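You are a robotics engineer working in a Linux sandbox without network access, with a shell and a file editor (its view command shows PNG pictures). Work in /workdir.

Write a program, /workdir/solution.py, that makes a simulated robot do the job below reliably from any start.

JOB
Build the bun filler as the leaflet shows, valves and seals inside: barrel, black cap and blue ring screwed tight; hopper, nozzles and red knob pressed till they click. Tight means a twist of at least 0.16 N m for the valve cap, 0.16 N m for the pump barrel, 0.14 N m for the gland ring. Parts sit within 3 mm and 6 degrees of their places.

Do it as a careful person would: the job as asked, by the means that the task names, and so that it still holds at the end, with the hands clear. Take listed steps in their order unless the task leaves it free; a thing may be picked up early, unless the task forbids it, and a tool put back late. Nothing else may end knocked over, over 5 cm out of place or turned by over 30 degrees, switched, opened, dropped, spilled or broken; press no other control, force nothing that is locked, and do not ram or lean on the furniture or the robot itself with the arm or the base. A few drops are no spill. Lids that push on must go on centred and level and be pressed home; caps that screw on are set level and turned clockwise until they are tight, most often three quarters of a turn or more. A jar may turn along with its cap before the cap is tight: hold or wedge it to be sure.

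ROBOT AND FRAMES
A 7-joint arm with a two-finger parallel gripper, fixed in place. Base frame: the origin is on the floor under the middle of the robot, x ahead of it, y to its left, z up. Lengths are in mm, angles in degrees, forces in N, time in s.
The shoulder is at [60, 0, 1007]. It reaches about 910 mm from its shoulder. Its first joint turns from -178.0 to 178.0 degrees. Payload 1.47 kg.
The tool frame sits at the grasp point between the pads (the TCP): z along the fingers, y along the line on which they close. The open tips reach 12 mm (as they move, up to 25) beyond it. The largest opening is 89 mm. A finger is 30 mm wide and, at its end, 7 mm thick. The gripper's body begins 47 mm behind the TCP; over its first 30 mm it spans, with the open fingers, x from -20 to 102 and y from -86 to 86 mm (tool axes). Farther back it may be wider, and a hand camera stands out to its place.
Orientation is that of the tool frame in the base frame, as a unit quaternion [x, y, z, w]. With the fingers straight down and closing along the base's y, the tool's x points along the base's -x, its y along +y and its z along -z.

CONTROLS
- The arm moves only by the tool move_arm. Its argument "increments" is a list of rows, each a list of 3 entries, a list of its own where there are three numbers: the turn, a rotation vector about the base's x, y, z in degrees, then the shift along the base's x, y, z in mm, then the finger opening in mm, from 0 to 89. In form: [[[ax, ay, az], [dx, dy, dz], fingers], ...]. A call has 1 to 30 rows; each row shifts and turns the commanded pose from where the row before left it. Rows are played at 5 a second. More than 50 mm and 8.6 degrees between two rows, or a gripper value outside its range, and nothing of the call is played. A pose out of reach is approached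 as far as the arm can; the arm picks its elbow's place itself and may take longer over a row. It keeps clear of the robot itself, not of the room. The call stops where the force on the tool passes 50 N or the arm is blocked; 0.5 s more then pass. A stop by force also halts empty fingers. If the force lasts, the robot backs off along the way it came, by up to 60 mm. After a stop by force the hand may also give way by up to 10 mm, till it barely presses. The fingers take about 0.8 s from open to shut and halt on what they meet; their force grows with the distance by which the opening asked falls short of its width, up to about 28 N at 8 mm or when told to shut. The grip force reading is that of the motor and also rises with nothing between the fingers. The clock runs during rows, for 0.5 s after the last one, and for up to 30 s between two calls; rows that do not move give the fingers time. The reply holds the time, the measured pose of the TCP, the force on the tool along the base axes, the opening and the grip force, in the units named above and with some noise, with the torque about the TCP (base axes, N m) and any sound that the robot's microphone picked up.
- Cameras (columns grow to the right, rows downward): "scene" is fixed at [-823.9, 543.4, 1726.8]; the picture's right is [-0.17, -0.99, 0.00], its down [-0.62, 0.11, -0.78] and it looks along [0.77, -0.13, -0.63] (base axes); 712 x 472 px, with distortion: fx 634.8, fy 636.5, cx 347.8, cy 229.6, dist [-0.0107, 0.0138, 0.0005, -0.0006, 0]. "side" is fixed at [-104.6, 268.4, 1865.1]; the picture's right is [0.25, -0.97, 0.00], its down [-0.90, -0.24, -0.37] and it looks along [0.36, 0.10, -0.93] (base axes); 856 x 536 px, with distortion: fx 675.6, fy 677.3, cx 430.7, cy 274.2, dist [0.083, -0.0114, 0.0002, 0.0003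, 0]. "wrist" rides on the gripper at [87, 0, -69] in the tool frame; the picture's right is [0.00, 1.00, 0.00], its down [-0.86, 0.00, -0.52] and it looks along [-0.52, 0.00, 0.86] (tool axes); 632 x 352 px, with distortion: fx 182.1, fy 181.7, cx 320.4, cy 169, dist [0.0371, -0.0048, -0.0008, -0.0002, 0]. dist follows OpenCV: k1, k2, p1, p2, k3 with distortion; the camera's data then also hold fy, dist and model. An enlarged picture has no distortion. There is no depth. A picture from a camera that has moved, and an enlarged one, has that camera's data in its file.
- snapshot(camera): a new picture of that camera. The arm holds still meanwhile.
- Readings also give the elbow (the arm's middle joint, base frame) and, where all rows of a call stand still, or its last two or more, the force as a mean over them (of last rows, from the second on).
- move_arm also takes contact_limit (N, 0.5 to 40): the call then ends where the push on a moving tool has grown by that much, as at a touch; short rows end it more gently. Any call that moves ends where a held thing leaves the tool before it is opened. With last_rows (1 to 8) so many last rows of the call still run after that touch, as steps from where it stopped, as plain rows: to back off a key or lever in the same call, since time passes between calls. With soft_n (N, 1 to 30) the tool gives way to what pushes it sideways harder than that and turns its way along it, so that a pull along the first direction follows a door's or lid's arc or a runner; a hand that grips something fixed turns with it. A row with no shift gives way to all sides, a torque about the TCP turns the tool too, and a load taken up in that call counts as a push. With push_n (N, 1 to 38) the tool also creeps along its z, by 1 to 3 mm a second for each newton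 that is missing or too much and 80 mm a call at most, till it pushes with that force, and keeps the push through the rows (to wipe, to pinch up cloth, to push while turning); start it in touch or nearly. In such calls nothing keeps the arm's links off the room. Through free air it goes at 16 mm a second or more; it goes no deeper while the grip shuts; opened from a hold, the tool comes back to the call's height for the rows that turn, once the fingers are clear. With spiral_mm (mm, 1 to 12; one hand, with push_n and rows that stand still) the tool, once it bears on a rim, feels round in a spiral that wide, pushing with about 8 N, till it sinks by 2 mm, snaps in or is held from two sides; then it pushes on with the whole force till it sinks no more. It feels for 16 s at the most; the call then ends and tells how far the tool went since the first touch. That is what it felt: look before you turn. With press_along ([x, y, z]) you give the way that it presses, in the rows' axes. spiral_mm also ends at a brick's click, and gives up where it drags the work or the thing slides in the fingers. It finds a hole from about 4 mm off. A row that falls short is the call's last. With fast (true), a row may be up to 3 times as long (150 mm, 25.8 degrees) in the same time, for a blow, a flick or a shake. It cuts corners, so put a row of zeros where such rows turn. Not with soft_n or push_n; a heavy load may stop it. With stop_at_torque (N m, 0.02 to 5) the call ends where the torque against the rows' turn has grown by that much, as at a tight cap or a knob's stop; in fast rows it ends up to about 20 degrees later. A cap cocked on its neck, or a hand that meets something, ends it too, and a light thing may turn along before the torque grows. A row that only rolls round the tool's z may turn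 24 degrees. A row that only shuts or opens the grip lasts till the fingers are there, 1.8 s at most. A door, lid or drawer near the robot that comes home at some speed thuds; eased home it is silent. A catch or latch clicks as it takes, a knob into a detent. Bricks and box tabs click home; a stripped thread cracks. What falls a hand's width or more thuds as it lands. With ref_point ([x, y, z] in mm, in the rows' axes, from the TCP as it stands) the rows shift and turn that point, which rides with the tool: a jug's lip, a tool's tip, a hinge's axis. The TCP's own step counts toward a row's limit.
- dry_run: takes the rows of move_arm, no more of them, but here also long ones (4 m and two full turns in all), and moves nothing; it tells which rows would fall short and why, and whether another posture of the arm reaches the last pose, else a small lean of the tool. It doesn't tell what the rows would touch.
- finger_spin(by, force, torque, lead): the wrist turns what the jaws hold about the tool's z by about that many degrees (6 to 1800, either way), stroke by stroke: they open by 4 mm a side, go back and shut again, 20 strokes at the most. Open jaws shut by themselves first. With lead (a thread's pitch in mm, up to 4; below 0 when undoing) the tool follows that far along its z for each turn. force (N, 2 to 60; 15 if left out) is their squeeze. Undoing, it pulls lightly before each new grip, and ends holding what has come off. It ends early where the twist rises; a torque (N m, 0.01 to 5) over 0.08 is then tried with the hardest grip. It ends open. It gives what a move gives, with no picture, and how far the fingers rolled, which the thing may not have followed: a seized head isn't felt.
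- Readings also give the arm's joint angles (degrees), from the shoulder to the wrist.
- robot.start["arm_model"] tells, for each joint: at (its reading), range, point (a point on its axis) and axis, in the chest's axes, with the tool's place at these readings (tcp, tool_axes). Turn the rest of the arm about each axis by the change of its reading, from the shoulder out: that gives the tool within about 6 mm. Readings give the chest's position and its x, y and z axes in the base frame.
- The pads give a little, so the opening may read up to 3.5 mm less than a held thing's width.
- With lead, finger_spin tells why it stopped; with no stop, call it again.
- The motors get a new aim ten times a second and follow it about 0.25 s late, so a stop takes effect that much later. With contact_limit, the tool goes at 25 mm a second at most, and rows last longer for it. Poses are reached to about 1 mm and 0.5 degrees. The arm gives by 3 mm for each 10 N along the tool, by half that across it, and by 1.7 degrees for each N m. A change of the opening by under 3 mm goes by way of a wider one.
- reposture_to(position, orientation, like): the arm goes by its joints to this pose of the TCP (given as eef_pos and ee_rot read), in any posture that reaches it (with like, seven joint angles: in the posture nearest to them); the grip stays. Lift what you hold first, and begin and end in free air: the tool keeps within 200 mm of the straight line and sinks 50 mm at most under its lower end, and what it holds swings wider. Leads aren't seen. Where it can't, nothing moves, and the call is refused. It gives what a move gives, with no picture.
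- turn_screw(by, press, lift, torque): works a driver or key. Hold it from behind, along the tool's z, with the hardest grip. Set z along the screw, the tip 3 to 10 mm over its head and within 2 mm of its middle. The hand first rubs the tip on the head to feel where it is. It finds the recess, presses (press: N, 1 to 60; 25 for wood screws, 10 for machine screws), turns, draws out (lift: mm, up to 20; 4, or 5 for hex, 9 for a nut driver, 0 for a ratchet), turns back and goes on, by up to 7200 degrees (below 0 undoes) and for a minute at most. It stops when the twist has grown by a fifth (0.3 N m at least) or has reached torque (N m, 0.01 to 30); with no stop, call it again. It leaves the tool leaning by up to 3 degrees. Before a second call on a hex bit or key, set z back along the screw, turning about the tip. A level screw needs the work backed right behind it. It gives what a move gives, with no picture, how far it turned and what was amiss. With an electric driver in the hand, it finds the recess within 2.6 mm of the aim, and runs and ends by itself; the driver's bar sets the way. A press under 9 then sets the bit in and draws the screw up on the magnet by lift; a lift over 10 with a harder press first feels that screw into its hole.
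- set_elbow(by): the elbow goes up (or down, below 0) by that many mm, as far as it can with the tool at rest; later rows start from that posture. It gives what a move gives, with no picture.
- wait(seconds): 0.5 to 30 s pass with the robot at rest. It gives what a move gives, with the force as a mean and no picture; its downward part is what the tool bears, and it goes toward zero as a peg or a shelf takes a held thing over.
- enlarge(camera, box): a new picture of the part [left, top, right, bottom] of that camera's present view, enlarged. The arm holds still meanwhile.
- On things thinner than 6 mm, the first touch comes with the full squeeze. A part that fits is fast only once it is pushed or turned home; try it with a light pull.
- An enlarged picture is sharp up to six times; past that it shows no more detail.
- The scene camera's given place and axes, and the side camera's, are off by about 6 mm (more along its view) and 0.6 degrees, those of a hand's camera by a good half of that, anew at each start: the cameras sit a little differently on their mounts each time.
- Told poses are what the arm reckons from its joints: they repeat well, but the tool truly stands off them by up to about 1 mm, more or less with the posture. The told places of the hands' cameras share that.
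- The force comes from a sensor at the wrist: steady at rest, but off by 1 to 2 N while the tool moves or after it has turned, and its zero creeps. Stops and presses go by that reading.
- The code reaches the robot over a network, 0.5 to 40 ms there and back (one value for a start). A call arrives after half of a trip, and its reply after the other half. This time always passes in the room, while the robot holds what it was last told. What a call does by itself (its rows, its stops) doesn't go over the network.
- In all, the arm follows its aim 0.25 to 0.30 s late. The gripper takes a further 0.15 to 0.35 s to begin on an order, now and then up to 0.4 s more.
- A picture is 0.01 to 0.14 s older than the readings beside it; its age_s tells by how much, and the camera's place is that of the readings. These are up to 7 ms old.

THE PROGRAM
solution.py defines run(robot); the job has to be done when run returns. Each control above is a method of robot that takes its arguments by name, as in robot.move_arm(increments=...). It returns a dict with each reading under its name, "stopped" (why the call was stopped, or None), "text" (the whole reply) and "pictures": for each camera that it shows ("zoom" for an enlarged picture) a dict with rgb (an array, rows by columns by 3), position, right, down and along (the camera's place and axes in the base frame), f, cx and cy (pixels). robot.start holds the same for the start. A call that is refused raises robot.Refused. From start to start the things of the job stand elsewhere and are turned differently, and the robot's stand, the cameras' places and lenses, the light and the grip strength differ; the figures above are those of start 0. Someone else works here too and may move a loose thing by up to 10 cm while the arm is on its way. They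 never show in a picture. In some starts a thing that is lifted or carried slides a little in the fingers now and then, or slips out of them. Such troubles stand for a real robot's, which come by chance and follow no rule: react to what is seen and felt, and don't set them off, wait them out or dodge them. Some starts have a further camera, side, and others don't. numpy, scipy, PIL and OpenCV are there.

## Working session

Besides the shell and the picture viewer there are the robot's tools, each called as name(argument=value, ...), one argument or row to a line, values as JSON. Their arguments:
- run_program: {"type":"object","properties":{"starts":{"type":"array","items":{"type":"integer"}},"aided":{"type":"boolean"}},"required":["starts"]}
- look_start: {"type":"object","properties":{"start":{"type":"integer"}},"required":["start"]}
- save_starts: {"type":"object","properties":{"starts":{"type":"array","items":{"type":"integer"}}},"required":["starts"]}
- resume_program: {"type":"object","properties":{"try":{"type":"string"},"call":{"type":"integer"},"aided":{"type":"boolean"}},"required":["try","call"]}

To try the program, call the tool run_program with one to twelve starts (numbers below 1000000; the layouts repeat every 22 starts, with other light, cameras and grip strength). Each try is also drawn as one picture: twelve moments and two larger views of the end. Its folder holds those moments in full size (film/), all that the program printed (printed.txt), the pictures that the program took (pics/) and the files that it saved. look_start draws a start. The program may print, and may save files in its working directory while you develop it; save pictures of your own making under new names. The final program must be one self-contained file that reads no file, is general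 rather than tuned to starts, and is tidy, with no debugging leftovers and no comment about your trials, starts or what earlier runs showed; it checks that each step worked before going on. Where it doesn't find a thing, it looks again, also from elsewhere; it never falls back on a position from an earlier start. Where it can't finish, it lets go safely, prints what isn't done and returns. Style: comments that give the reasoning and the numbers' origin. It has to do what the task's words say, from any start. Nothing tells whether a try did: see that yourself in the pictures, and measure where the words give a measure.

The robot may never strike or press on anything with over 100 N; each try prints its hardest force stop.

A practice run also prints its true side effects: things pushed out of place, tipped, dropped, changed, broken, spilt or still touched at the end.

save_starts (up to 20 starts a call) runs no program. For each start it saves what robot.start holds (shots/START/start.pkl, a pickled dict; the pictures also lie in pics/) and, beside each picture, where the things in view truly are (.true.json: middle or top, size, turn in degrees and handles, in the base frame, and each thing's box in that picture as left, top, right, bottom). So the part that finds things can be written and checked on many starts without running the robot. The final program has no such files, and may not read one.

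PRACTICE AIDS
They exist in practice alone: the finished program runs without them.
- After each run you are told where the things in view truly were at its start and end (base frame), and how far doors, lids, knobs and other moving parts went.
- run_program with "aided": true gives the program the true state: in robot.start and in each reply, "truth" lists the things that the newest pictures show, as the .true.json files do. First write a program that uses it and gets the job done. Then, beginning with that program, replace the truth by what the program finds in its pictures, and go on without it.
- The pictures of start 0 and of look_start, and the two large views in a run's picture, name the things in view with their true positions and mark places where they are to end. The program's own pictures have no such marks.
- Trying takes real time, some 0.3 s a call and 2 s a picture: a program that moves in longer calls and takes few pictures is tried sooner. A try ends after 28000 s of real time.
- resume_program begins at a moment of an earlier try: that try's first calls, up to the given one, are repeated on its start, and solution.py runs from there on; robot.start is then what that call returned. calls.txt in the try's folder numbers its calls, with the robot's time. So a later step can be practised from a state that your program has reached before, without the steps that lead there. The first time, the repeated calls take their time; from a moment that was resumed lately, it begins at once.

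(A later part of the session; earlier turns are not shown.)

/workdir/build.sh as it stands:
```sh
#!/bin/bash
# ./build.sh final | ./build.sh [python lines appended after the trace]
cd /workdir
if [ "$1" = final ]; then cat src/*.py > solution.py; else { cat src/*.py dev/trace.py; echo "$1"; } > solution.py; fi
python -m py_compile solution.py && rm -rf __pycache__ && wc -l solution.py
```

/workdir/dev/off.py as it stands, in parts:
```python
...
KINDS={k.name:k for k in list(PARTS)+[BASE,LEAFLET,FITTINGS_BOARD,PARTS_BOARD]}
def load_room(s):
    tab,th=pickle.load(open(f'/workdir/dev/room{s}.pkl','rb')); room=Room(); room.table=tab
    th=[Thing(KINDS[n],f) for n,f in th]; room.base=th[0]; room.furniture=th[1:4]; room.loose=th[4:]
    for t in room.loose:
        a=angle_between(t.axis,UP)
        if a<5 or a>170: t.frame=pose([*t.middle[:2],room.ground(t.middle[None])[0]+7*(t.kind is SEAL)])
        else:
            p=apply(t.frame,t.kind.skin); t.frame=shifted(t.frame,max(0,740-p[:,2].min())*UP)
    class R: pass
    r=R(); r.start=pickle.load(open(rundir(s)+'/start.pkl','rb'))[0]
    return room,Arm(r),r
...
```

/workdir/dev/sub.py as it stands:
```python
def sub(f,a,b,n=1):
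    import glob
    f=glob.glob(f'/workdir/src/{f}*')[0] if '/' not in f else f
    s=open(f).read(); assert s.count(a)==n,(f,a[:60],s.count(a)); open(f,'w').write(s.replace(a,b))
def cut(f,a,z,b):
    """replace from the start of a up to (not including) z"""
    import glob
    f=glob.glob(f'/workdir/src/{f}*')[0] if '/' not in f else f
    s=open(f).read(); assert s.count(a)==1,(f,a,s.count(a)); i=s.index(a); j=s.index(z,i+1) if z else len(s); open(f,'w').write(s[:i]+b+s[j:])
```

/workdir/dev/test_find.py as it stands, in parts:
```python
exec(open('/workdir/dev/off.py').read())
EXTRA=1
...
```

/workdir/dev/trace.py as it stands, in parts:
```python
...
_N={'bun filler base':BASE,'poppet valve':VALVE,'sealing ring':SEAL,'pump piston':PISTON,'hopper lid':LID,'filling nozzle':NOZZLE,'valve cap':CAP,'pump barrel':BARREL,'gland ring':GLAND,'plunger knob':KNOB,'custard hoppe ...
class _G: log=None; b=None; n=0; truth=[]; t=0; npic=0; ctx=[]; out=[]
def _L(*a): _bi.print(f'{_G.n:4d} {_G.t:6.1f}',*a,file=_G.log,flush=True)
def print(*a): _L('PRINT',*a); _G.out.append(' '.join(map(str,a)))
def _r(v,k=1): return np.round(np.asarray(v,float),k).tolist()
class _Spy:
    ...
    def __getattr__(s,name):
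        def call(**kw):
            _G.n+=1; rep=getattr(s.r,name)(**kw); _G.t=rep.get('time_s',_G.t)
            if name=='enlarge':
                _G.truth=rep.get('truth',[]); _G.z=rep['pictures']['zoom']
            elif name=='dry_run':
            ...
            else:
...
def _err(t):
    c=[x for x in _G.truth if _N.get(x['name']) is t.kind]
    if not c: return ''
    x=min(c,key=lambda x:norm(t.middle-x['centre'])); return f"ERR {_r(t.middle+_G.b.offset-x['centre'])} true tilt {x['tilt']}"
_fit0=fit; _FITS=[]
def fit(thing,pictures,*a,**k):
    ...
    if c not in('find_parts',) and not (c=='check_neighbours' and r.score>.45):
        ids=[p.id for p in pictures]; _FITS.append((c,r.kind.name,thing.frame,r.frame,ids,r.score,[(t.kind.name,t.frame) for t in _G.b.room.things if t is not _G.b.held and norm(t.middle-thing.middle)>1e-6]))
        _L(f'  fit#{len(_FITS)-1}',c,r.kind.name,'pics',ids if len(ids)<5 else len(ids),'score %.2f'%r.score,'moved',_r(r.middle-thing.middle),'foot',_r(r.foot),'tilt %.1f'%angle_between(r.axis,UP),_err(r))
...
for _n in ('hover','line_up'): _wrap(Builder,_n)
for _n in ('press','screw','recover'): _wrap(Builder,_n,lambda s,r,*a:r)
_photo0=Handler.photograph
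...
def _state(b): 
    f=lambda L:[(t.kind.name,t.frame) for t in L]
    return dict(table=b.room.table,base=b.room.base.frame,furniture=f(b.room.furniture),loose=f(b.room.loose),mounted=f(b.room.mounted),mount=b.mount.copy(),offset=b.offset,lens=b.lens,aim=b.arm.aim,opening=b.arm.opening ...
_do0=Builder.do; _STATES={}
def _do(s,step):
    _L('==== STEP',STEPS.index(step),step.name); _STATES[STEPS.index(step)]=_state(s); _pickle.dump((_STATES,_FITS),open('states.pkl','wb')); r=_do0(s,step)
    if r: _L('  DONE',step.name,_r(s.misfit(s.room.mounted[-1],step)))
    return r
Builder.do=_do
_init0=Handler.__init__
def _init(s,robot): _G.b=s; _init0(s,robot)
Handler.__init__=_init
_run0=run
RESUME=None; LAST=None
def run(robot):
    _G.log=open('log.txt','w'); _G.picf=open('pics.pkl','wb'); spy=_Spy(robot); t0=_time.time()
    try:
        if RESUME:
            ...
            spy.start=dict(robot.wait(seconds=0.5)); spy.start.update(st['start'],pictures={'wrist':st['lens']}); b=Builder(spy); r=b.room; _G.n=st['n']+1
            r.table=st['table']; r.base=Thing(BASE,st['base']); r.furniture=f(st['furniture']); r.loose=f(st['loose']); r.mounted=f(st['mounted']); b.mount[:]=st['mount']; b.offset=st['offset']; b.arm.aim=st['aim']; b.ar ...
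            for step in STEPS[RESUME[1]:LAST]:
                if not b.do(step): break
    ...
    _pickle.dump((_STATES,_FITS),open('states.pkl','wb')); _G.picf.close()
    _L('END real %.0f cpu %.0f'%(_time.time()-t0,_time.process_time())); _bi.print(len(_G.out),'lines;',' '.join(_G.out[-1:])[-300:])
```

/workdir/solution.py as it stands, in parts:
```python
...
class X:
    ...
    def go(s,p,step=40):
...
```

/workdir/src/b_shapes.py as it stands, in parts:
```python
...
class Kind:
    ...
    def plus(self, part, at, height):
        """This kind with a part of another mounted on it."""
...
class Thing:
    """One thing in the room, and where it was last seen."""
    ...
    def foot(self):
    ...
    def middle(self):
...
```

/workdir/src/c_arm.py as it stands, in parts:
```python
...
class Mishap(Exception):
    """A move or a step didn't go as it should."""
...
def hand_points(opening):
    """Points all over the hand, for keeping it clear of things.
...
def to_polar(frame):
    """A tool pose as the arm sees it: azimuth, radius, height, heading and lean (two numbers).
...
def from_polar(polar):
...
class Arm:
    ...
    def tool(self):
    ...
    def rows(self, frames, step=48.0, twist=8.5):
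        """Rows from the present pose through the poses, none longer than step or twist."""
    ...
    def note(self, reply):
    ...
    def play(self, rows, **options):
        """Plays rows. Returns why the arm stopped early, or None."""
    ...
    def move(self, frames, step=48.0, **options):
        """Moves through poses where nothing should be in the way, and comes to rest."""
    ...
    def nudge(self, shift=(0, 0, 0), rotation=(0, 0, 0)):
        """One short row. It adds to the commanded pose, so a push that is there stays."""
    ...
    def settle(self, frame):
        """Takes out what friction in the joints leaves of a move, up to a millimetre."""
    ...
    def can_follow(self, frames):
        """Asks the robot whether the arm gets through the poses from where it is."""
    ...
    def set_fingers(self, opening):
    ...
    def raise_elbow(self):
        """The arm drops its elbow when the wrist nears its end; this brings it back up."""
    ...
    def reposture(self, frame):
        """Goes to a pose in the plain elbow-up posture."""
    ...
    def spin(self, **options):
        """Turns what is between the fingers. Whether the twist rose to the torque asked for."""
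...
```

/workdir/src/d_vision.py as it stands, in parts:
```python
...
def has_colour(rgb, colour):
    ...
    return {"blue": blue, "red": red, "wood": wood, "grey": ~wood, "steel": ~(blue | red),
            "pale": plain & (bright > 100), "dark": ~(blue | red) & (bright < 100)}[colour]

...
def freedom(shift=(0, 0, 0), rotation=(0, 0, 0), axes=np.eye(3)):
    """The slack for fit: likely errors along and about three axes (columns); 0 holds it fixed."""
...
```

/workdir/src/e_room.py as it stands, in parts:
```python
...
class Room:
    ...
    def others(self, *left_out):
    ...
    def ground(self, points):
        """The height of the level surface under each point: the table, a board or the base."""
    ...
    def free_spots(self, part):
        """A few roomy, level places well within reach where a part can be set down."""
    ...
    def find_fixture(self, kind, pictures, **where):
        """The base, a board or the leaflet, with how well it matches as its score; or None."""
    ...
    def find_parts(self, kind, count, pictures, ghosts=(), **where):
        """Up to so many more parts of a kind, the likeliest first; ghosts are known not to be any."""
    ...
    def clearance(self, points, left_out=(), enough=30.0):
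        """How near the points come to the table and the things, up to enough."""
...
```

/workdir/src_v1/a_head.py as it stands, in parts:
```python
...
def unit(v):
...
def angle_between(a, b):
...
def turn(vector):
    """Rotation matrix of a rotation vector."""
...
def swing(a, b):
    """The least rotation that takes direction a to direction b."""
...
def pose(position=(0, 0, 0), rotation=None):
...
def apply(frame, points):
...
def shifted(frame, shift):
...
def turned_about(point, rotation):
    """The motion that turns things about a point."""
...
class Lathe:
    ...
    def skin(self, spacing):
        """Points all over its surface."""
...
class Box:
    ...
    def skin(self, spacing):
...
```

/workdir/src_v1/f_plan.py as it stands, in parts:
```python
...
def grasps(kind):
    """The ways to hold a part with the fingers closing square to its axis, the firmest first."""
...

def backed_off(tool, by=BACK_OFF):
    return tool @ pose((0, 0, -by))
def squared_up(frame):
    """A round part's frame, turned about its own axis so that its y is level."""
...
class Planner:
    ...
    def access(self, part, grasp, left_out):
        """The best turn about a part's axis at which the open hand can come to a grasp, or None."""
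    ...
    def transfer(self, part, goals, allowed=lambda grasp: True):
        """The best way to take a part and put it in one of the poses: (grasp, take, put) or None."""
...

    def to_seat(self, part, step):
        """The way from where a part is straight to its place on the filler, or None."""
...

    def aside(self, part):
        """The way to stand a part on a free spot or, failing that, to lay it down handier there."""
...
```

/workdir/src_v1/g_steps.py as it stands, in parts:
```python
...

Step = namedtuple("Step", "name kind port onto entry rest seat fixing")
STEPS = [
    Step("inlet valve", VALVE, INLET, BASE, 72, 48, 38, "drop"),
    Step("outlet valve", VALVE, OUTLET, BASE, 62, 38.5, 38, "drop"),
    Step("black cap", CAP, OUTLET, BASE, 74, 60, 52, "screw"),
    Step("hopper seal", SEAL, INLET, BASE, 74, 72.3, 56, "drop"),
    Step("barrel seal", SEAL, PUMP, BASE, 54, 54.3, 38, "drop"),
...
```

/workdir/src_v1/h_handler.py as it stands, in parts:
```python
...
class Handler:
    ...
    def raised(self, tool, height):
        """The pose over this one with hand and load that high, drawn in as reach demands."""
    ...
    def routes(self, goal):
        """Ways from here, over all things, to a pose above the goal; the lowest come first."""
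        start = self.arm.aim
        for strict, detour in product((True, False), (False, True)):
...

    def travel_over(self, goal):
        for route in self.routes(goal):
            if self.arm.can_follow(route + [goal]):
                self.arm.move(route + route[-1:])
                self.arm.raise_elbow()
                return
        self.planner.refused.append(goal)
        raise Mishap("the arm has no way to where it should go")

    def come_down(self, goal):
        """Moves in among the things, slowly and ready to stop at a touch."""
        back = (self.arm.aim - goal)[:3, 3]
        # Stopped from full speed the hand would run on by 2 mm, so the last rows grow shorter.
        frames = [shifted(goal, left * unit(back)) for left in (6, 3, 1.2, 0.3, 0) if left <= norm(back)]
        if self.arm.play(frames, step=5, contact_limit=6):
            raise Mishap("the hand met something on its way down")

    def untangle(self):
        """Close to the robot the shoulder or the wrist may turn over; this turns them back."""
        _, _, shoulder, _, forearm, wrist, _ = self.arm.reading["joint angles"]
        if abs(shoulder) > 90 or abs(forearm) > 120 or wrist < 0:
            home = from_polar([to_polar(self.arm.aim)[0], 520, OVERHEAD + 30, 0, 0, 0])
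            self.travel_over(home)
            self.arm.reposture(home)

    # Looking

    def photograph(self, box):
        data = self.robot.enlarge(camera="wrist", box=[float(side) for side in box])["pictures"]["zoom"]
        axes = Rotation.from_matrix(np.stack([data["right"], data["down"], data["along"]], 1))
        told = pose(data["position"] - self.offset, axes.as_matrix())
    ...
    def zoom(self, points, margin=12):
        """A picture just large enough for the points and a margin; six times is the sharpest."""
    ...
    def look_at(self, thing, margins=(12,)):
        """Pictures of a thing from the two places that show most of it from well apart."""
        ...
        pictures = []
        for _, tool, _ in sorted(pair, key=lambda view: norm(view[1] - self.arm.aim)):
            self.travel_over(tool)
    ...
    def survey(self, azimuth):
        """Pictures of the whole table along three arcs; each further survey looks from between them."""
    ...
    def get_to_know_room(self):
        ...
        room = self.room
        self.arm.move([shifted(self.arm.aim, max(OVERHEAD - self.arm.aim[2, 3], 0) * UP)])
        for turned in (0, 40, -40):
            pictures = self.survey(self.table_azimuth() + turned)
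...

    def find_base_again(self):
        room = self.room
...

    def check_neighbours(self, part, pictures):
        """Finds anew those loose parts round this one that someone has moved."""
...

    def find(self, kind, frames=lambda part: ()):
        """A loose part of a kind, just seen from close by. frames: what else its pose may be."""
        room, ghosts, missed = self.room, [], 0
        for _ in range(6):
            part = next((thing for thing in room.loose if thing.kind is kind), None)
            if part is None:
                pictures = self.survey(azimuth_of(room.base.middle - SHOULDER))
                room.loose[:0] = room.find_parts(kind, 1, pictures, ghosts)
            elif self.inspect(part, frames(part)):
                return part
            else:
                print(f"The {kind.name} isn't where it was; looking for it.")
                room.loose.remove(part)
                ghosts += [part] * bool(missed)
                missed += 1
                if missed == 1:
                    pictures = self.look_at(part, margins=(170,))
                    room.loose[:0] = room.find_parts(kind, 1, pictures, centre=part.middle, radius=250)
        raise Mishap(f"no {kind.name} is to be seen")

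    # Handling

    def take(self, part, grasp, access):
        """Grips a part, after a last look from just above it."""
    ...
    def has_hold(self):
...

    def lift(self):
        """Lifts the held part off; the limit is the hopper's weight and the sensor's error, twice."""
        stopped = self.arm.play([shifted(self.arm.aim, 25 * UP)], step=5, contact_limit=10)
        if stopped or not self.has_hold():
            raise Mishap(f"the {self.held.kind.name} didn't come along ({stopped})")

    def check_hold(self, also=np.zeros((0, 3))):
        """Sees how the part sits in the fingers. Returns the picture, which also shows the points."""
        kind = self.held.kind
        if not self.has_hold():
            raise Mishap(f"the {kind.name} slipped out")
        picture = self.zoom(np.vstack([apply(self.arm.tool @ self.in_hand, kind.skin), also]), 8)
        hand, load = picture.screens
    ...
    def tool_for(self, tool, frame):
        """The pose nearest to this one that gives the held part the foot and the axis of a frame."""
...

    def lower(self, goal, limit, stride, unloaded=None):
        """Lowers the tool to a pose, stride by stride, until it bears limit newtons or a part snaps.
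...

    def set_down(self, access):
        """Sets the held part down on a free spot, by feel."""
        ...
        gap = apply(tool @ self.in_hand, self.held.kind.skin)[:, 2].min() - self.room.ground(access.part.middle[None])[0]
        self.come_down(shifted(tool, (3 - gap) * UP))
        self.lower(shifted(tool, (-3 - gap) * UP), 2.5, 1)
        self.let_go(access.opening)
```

```bash
cd /workdir && python - <<'E'
exec(open('/workdir/dev/sub.py').read())
sub('h_','start = self.arm.aim','start = self.arm.tool')
cut('h_','    def travel_over','    # Looking','''    def travel_over(self, goal):
        for second_thought in (False, True):
            self.untangle(second_thought)
            for route in self.routes(goal):
                if self.arm.can_follow(route + [goal]):
                    self.arm.move(route)
                    self.arm.raise_elbow()
                    return
        self.planner.refused.append(goal)
        raise Mishap("the arm has no way to where it should go")

    def come_down(self, goal):
        """Moves in among the things, slowly and ready to stop at a touch."""
        back = (self.arm.tool - goal)[:3, 3]
        # Stopped from full speed the hand would run on a little, so the last rows grow shorter.
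        frames = [shifted(goal, left * unit(back)) for left in (4, 1, 0) if left <= norm(back)]
        self.arm.move(frames, step=5, contact_limit=6)

    def untangle(self, anyway):
        """Puts the arm in its plain posture if the shoulder or the wrist has turned over."""
        arm = self.arm
        _, _, shoulder, _, forearm, wrist, _ = arm.reading["joint angles"]
        if anyway or abs(shoulder) > 100 or abs(forearm) > 120 or wrist < 0:
            # On its way by the joints the tool may sink by 50 mm.
            arm.play(arm.rows([self.raised(arm.tool, height) for height in (CRUISE, OVERHEAD + 20)]))
            azimuth, _, height, *_ = to_polar(arm.tool)
            if height > OVERHEAD:
                arm.reposture(from_polar([azimuth, 500, height, 0, 0, 0]))

''')
sub('h_','norm(view[1] - self.arm.aim)','norm(view[1] - self.arm.tool)')
sub('h_','''        self.arm.move([shifted(self.arm.aim, max(OVERHEAD - self.arm.aim[2, 3], 0) * UP)])
''','''        self.untangle(True)
''')
cut('h_','    def find_base_again','    def check_neighbours','''    def follow_base(self, pictures, slack):
        """Refines the base's pose by the pictures. Whether it is still about where it was."""
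        room = self.room
        seen = fit(room.base, pictures, freedom((slack, slack, 0), (0, 0, slack / 4)), room.others(self.held), 2 * slack)
        if seen.score > SEEN:
            room.base.frame = seen.frame
        return seen.score > SEEN

    def find_base_again(self):
        print("The base isn't where it was; looking for it.")
        room, base = self.room, self.room.base
        found = room.find_fixture(base.kind, self.look_at(base, margins=(110,)), centre=base.middle, radius=200)
        found = found or room.find_fixture(base.kind, self.survey(to_polar(base.frame)[0]))
        if not found:
            raise Mishap("the base is nowhere to be seen")
        base.frame = shifted(found.frame, (base.foot - found.foot) * UP)

    def inspect(self, part, frames=()):
        """Looks closely at a part, where it was or in the given other poses. Whether it is there."""
        pictures = self.look_at(part, margins=(12, 150))
        close, wide = pictures[::2], pictures[1::2]
        if norm(part.middle - self.room.base.middle) < BASE.radius:
            self.follow_base(pictures, 1)

        def fitted(frame, slack=3):
            free = freedom((slack, slack, slack), (3 * slack, 3 * slack, 0), frame[:3, :3])
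            return fit(Thing(part.kind, frame), close, free, self.room.others(part), slack + 1)

        over = turned_about(part.kind.middle, turn([0, 180, 0]))
        fits = [fitted(frame) for frame in [part.frame] + (list(frames) or [squared_up(part.frame) @ over])]
        if max(thing.score for thing in fits) < CONVINCING:  # it may be askew or pushed a little
            for way in map(level, range(0, 360, 60)):
                askew = turned_about(part.foot + part.kind.girth * way, turn(15 * np.cross(UP, way)))
                fits += [fitted(askew @ frame, 6) for frame in [part.frame] + list(frames)[-1:]]
                fits += [fitted(shifted(part.frame, 9 * way), 6)]
        # The pose that it was taken to have gives way only to a clearly better one.
        seen = max(fits, key=lambda thing: thing.score + 0.03 * (thing is fits[0]))
        if seen.score < SEEN:
            return False
        if part.kind is SEAL and seen.axis[2] < 0:  # it is the same either way up
            seen.frame = seen.frame @ over
        part.frame, part.score = seen.frame, seen.score
        self.check_neighbours(part, wide)
        return True

''')
cut('h_','    def find(self','    # Handling','''    def find(self, kind, frames=lambda part: ()):
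        """A loose part of a kind, just seen from close by, or None. frames: what else its pose may be."""
        room, ghosts, surveys = self.room, [], 0
        while True:
            part = next((thing for thing in room.loose if thing.kind is kind), None)
            if part and self.inspect(part, frames(part)):
                return part
            if part:
                room.loose.remove(part)
                ghosts.append(part)
            if ghosts == [part]:
                print(f"The {kind.name} isn't where it was; looking for it.")
                pictures = self.look_at(part, margins=(170,))
                room.loose[:0] = room.find_parts(kind, 1, pictures, centre=part.middle, radius=250)
            elif not part and surveys < 3:
                surveys += 1
                room.loose[:0] = room.find_parts(kind, 1, self.survey(to_polar(room.base.frame)[0]), ghosts[1:])
            elif not part:
                return None

''')
cut('h_','    def lift','    def check_hold','''    def lift(self):
        """Lifts the held part off; the limit is the hopper's weight and the sensor's error, twice."""
        arm, name, rest = self.arm, self.held.kind.name, self.arm.tool
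        stopped = arm.play(arm.rows([shifted(rest, 25 * UP)], 5), contact_limit=10)
        if not self.has_hold():
            raise Mishap(f"the {name} slipped out")
        if stopped:
            arm.play(arm.rows([rest], 2), contact_limit=6)
            self.let_go(self.grasp.width + 8)
            raise Mishap(f"the {name} is caught on something")

''')
cut('h_','    def lower','    def set_down','''    def lower(self, goal, limit, unloaded, stride=2.0):
        """Lowers the tool to a pose, stride by stride, until it bears limit newtons or a catch takes.

        A stride adds 6 N at the most, since the arm gives 3 mm for 10 N. Under a load it also
        gives sideways, so each stride steers back over the goal; but where a bore or a peg
        pushes the part aside, the goal yields. Returns how far short of the goal it ended.
        """
        arm, goal, caught = self.arm, goal[:3, 3], self.arm.caught
        yielded = np.zeros(3)
        for _ in range(int((arm.tool[2, 3] - goal[2] + limit) / stride) + 3):
            *side, push = arm.force - unloaded
            if arm.tool[2, 3] - goal[2] < 0.4 or push > limit or arm.caught > caught or not self.has_hold():
                break
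            give = 0.1 * unit([*side, 0]) * max(norm(side) - 1 - 0.08 * push, 0)  # beyond the sensor's error
            yielded = np.clip(yielded + give, -2.5, 2.5)
            way = goal + yielded - arm.tool[:3, 3]
            arm.nudge(give + [*(0.5 * way[:2]), max(min(way[2], -0.8), -stride)])
        if not self.has_hold():
            raise Mishap(f"the {self.held.kind.name} slipped out")
        return arm.tool[2, 3] - goal[2]

    def ease(self, unloaded):
        """Takes the push off, so that the hand doesn't spring when it opens."""
        for _ in range(5):
            load = self.arm.force - unloaded
            if norm(load) > 2.5:
                self.arm.nudge(load * [0.1, 0.1, 0.3])

    def let_go(self, opening):
        """Opens the fingers and draws them back."""
        if self.held:
            self.held.frame = self.arm.tool @ self.in_hand
        self.held = None
        self.arm.set_fingers(opening)
        self.arm.move([backed_off(self.arm.tool)], step=8)

''')
sub('h_','''        self.come_down(shifted(tool, (3 - gap) * UP))
        self.lower(shifted(tool, (-3 - gap) * UP), 2.5, 1)
''','''        self.come_down(shifted(tool, (4 - gap) * UP))
        self.lower(shifted(tool, (-3 - gap) * UP), 1.5, self.arm.force, 1)
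''')
sub('g_','name kind port onto entry','name kind port entry')
s=open('src/g_steps.py').read()
import re
s=re.sub(r'(INLET|OUTLET|PUMP|SPIGOTS\[\d\]), [A-Z]+,',r'\1,',s).replace('"press"','"click"').replace('172, 169, 164, "click"','172, 166, 164, "press"')
open('src/g_steps.py','w').write(s)
cut('i_','TIGHT =','def run(','''TIGHT = 0.28  # N m: near twice what is asked, since a thread loses 0.01 N m for each degree back
HARDEST_PRESS = 24.0  # the catches take under 15 N; at about 30 N a part slides in the fingers
LID_PRESS = 8.0


def catches_after(step):
    """How many catches have to hold once a step is done."""
    return sum(other.fixing == "click" for other in STEPS[:STEPS.index(step) + 1])


class Builder(Handler):
    """Does the leaflet's steps."""

    def place(self, step, height):
        """Where the step's part belongs, with its foot at a height."""
        return self.room.base.frame @ pose((*step.port, height))

    def misfit(self, part, step):
        """How far a part's top, which is never hidden, is beside and above its place, and its tilt."""
        top = part.kind.height * UP
        offset = apply(part.frame, top) - apply(self.place(step, step.seat), top)
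        return norm(offset[:2]), offset[2], angle_between(part.axis, UP)

    def hover(self, step):
        """Brings the held part over its port, following the base if that has been moved."""
        for _ in range(3):
            put = self.planner.access(Thing(step.kind, self.place(step, step.rest)), self.grasp, [self.held])
            if not put:
                break
            self.travel_over(shifted(put.tool, (step.entry + 25 - step.rest) * UP))
            self.check_hold()
            if self.follow_base([self.zoom(apply(self.room.base.frame, self.room.base.kind.skin), 0)], 2):
                return put
            self.find_base_again()
        raise Mishap(f"the {step.name} can't be brought over its place")

    def line_up(self, step, put):
        """Holds the part just over its port, by a picture that shows both."""
        self.come_down(self.tool_for(put.tool, self.place(step, step.entry + 14)))
        port = apply(self.place(step, step.entry), Box((-30, -30, -30), (30, 30, 0)).skin(60))
        self.follow_base([self.check_hold(port)], 0.7)
        self.come_down(self.tool_for(put.tool, self.place(step, step.entry + 9)))

    def insert(self, step):
        """Lowers the held part into or onto its port, as far as it goes freely."""
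        arm, put = self.arm, self.hover(step)
        for feel_round in (False, True, True):
            self.line_up(step, put)
            unloaded, goal = arm.force, self.tool_for(put.tool, self.place(step, step.rest))
            short = self.lower(goal, 4, unloaded)
            if short > 2.5 and feel_round and step.kind is not SEAL:  # a seal is held too lightly
                arm.play([arm.row()] * 5, push_n=8, spiral_mm=4)
                short = self.lower(pose([*arm.tool[:2, 3], goal[2, 3]]), 4, unloaded)
            if short < 2.5 or arm.caught > catches_after(step) - (step.fixing == "click"):
                return put, unloaded
            print(f"The {step.name} stopped {short:.0f} mm short.")
            self.ease(unloaded)
            arm.move([shifted(arm.tool, (step.entry + 14 - step.rest - short) * UP)], step=3)
        raise Mishap(f"the {step.name} doesn't go in")

    def press(self, step, unloaded):
        """Presses the held part home. Whether it, and all before it, is fast."""
        arm = self.arm
        # The lid has no catch, but pressing it also closes the hopper's if that has let go.
        force = HARDEST_PRESS if arm.caught < catches_after(step) else LID_PRESS
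        self.lower(shifted(arm.tool, (step.seat - step.rest - 6) * UP), force, unloaded, 1.2)
        self.ease(unloaded)
        if step.fixing == "click" and arm.caught < catches_after(step) and self.resists_pull(unloaded):
            arm.caught += 1
        return arm.caught >= catches_after(step)

    def resists_pull(self, unloaded):
        """Tries a catch that wasn't heard with 4 N; the weakest lets go at 8 N."""
        arm, rest = self.arm, self.arm.tool
        for _ in range(8):
            if unloaded[2] - arm.force[2] < 4 and arm.tool[2, 3] < rest[2, 3] + 2:
                arm.nudge(0.8 * UP)
        resists = unloaded[2] - arm.force[2] >= 4
        self.lower(rest, 2, unloaded, 1)
        self.ease(unloaded)
        return resists

    def screw(self, step, unloaded, again):
        """Turns the held part clockwise until it is tight. Whether it got so."""
        arm = self.arm
        self.lower(shifted(arm.tool, -3 * UP), 2, unloaded, 1)
        self.ease(unloaded)
        self.held.frame, self.held = self.place(step, step.seat), None
        if again:  # it may be cocked on its thread
            arm.spin(by=-360, force=25, torque=2 * TIGHT, lead=-2)
        for _ in range(4):  # the threads are three turns long
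            axis = self.place(step, arm.tool[2, 3] - self.room.base.foot[2])
            square = pose(axis[:3, 3], swing(arm.tool[:3, 2], -UP) @ arm.tool[:3, :3])
            if norm((square - arm.tool)[:3, 3]) > 1.5 or angle_between(arm.tool[:3, 2], -UP) > 1.5:
                arm.set_fingers(max(arm.opening, self.grasp.width + 8))
                arm.settle(square)
            tight = arm.spin(by=720, force=25, torque=TIGHT, lead=2)
            if arm.reading["stopped"]:
                return tight
        return False

    def mount_part(self, part, step, plan, on_port):
        """Takes a part, puts it in its place and makes it fast. Whether it got fast."""
        grasp, put, _ = plan
        self.take(part, grasp, put)
        unloaded, fast = self.arm.force, True
        if not on_port:
            self.lift()
            put, unloaded = self.insert(step)
        if step.fixing == "screw":
            fast = self.screw(step, unloaded, on_port)
        elif step.fixing == "drop":
            self.ease(unloaded)
        else:
            fast = self.press(step, unloaded)
        self.let_go(put.opening)
        part.frame = self.place(step, step.seat)
        return fast

    def make_room(self, part, step):
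        """Sets a part down more handily or, where the hand has no room, moves a neighbour away."""
        for thing in self.planner.hindrances(part, Thing(step.kind, self.place(step, step.rest)), step.fixing):
            plan = (thing is part or self.inspect(thing)) and self.planner.aside(thing)
            if plan:
                self.take(thing, *plan[:2])
                self.lift()
                self.set_down(plan[2])
                self.room.loose.sort(key=lambda other: other is not part)
                return
        raise Mishap(f"the hand can't get at the {part.kind.name}")

    def recover(self):
        """After a mishap: sets down what is still held, and gets the open hand out of the way."""
        arm, part = self.arm, self.held
        if self.has_hold():
            spots = [Thing(part.kind, pose(spot)) for spot in self.room.free_spots(part)]
            for place in spots + [Thing(part.kind, part.frame)]:
                put = self.planner.access(place, self.grasp, [part])
                if put:
                    self.set_down(put)
                    return
        self.let_go(max(arm.width + 12, arm.opening))
        arm.note(self.robot.wait(seconds=3))  # it has fallen, and may still roll
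        part.frame = pose([*part.middle[:2], self.room.ground(part.middle[None])[0]])

    def do(self, step):
        """Works on a step until the pictures show its part seated. Whether they do."""
        def heights(part):
            near = self.misfit(part, step)[0] < 20
            return [self.place(step, height) for height in np.linspace(step.seat, step.entry, 4)] * bool(near)

        room, fast, on_port = self.room, False, False
        for _ in range(8):
            try:
                if self.held:
                    self.recover()
                part = self.find(step.kind, heights)
                if not part:
                    print(f"No {step.kind.name} is to be seen.")
                    break
                beside, above, tilt = self.misfit(part, step)
                if (fast or step.fixing == "drop") and beside < 3 and abs(above) < 2.5 and tilt < 6:
                    room.loose.remove(part)
                    room.base.kind = room.base.kind.plus(step.kind, step.port, step.seat)
                    return True
                # A part that sits on its port but isn't home gets one more go from there.
                on_port = not on_port and step.fixing != "drop" and beside < 3 and tilt < 6
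                fast, plan = False, self.planner.to_seat(part, self.place(step, step.rest), step.fixing)
                if plan:
                    fast = self.mount_part(part, step, plan, on_port)
                else:
                    self.make_room(part, step)
            except (Mishap, self.robot.Refused) as trouble:
                print(f"At the {step.name}: {trouble}.")
        return False

    def withdraw(self):
        """Leaves the hand empty, open and well above the table."""
        if self.held:
            self.recover()
        self.travel_over(from_polar([to_polar(self.arm.tool)[0], 500, OVERHEAD, 0, 0, 0]))
        self.arm.set_fingers(WIDE)


''')
cut('f_','    def to_seat','    def aside','''    def to_seat(self, part, seat, fixing):
        """The way from where a part is straight to its place on the filler, or None."""
        plan = self.transfer(part, [seat], lambda grasp: suits(grasp, fixing))
        return plan if plan and self.fits_at(Thing(part.kind, seat), plan[0], fixing, [part]) else None

    def fits_at(self, seated, grasp, fixing, left_out):
        """Whether the hand has room to mount a part; to screw it, it must have room all round."""
        put = self.access(seated, grasp, left_out)
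        return put and all(
            self.room.clearance(apply(put.tool @ pose(rotation=turn(roll * UP)), hand_points(put.opening)),
                                left_out, 4) > CLEAR for roll in range(0, 360 * (fixing == "screw"), 15))

    def hindrances(self, part, seated, fixing):
        """What to move when a part can't go straight to its seat, the most promising first."""
        def neighbours(thing):
            gaps = {other: norm((other.middle - thing.middle)[:2]) - other.kind.girth
                    for other in self.room.loose if other is not part}
            return [other for other in sorted(gaps, key=gaps.get) if gaps[other] < 110][:2]

        if any(self.fits_at(seated, grasp, fixing, [part]) for grasp in grasps(part.kind) if suits(grasp, fixing)):
            return [part] + neighbours(part)
        return neighbours(seated)

''')
sub('f_','''def backed_off(''','''def suits(grasp, fixing):
    """Whether a part can be mounted in a grasp. To screw, the wrist must roll about its axis."""
    if fixing == "screw":
        return grasp.pitch == 0 and abs(grasp.frame[0, 3]) < 0.1
    return abs(grasp.pitch) <= 30


def backed_off(''')
sub('d_','''            "pale": plain & (bright > 100), "dark"''','''            "pale": plain & (bright > 100), "dark"''')
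# trace
sub('dev/trace.py',"furniture=f(b.room.furniture),loose=f(b.room.loose),mounted=f(b.room.mounted),","furniture=f(b.room.furniture),loose=f(b.room.loose),caught=b.arm.caught,")
sub('dev/trace.py',"aim=b.arm.aim,","")
sub('dev/trace.py',"r.mounted=f(st['mounted']); ","b.arm.caught=st['caught']; ")
sub('dev/trace.py',"b.arm.aim=st['aim']; ","")
sub('dev/trace.py',"            for step in STEPS[RESUME[1]:LAST]:","            for step in STEPS[:RESUME[1]]: r.base.kind=r.base.kind.plus(step.kind,step.port,step.seat)\n            for step in STEPS[RESUME[1]:LAST]:")
sub('dev/trace.py',"if r: _L('  DONE',step.name,_r(s.misfit(s.room.mounted[-1],step)))","if r: _L('  DONE',STEPS.index(step),_r(_G.mis))")
sub('dev/trace.py',"Builder.do=_do","""Builder.do=_do
_mis0=Builder.misfit
def _mis(s,*a): _G.mis=_mis0(s,*a); return _G.mis
Builder.misfit=_mis""")
sub('dev/trace.py',"_N.get(x['name']) is t.kind","x['name'] in _N and _N[x['name']].name==t.kind.name")
sub('dev/trace.py',"_FITS.append((c,r.kind.name,","_FITS.append((c,_kn(r.kind),")
sub('dev/trace.py',"[(t.kind.name,t.frame) for t in _G.b.room.things","[(_kn(t.kind),t.frame) for t in _G.b.room.things")
sub('dev/trace.py',"_fit0=fit;","def _kn(k): return k.name+(str(len(k.solids)-8) if k.name=='base' and k is not BASE else '')\n_fit0=fit;")
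sub('dev/trace.py',"            _G.n+=1; rep","            if _time.time()-_G.t0>MAXREAL: raise RuntimeError('dev time limit')\n            _G.n+=1; rep")
sub('dev/trace.py',"RESUME=None; LAST=None","RESUME=None; LAST=None; MAXREAL=4200")
sub('dev/trace.py',"t0=_time.time()\n    try:","_G.t0=t0=_time.time()\n    try:")
sub('dev/trace.py',"_L('END real %.0f cpu %.0f'%(_time.time()-t0,_time.process_time()))","_L('END real %.0f cpu %.0f rss %d'%(_time.time()-t0,_time.process_time(),__import__('resource').getrusage(0).ru_maxrss/1024))")
sub('dev/trace.py',"('press','screw','recover')","('press','screw','recover','resists_pull')")
sub('dev/off.py',"def load_room","_k=BASE\nfor _i,_s in enumerate(STEPS): KINDS[f'base{_i+1}']=_k=_k.plus(_s.kind,_s.port,_s.seat)\ndef load_room")
E
grep -n "\.aim\|mounted\|move_base\|clicked" src/*.py; ./build.sh ""; python -m pyflakes solution.py 2>/dev/null | head; cat dev/test_find.py | head -30; (timeout 300 /usr/bin/time -v python dev/test_find.py 48 2>&1 | grep -v "^\s" ; ) | cut -c1-200; free -m
```

```text
src/b_shapes.py:40:        """This kind with a part of another mounted on it."""
src/b_shapes.py:41:        mounted = Lathe(part.solids[0].section + [0, height], at)
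src/b_shapes.py:42:        return Kind(self.name, self.solids + [mounted], self.colour, self.probe, support=self.support)
src/e_room.py:16:        self.base = None  # with all that has been mounted on it
src/f_plan.py:50:    """Whether a part can be mounted in a grasp. To screw, the wrist must roll about its axis."""
1904 solution.py
exec(open('/workdir/dev/off.py').read())
EXTRA=1
for s in map(int,sys.argv[1:]):
    S,st,T=load(s); mount=np.zeros(7); t0=time.time()
    P=pics(S,'survey',mount); B=pics(S,'base',mount); room=Room(); room.find_table(P)
    b=room.find_fixture(BASE,P); out=[f'base {b.score:.2f}']
    room.base=fit(b,B+P,freedom((5,5,.5),(0,0,2)),blur=8,mount_slack=np.array([4,4,6,.4,.4,.4,.3]))
    for kind,name in ((LEAFLET,'bun filler leaflet'),(FITTINGS_BOARD,'grey fittings board'),(PARTS_BOARD,'grey parts board')):
        t=[t for t in T if t['name']==name][0]; f=room.find_fixture(kind,P)
        if f is None: out.append('NO '+name); continue
        room.furniture.append(f); e=wrap(azimuth_of(f.frame[:3,0])-t['yaw']); out.append(f'{f.score:.2f}'+(' BADYAW%d'%e if abs(e)>2 else ''))
    t1=time.time()
    for kind,n in PARTS.items():
        G=room.find_parts(kind,n,P); tr=[t for t in T if NAMES.get(t['name']) is kind]
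        def d(r):
            t=min(tr,key=lambda t:norm(r.middle-t['centre'])); e=norm(r.middle-t['centre']); a=angle_between(r.axis,UP)-t['tilt']
            return f'{r.score*100:.0f}'+(f'(BAD {e:.0f}mm {a:.0f}deg)' if e>4 or abs(a)>8 else '')
        out.append(kind.name.split()[-1]+' '+','.join(d(r) for r in G[:n])+('/%.0f'%(100*G[n].score) if len(G)>n else ' MISSING' if len(G)<n else ''))
        room.loose+=G[:n]
    print(s,' '.join(out),round(t1-t0),round(time.time()-t1),flush=True)
    pickle.dump((room.table,[(t.kind.name,t.frame) for t in room.things]),open(f'/workdir/dev/room{s}.pkl','wb'))
timeout: failed to run command ‘/usr/bin/time’: No such file or directory
               total        used        free      shared  buff/cache   available
Mem:            3984         334        3681          13         186        3650
Swap:              0           0           0
```

```bash
cd /workdir && sed -i 's/LID_PRESS/LIGHT_PRESS/' src/i_build.py && ./build.sh "" && echo "import resource; print(resource.getrusage(0).ru_maxrss/1024)" >> dev/test_find.py && (python dev/test_find.py 48 50 & python dev/test_find.py 56 45; wait) | cut -c1-220
```

```text
1904 solution.py
48 base 0.58 0.86 0.56 0.57 hopper 71 lid 80 ring 73 knob 68 seal 71,68 barrel 71 piston 62 valve 59,56 cap 61 nozzle 63,59 23 23
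56 base 0.58 0.91 0.55 0.56 hopper 71 lid 79 ring 72 knob 60 seal 70,69 barrel 66 piston 55 valve 64,57 cap 61 nozzle 65,61 27 47
50 base 0.58 0.91 0.60 0.60 hopper 68 lid 76 ring 75 knob 70 seal 72,70 barrel 72 piston 67 valve 73,70 cap 66 nozzle 66,64 25 23
392.5
45 base 0.60 0.87 0.61 0.58 hopper 68 lid 80 ring 73 knob 70 seal 74,71 barrel 68 piston 61 valve 65,46(BAD 2mm 178deg) cap 74 nozzle 65,63 29 26
447.484375
```

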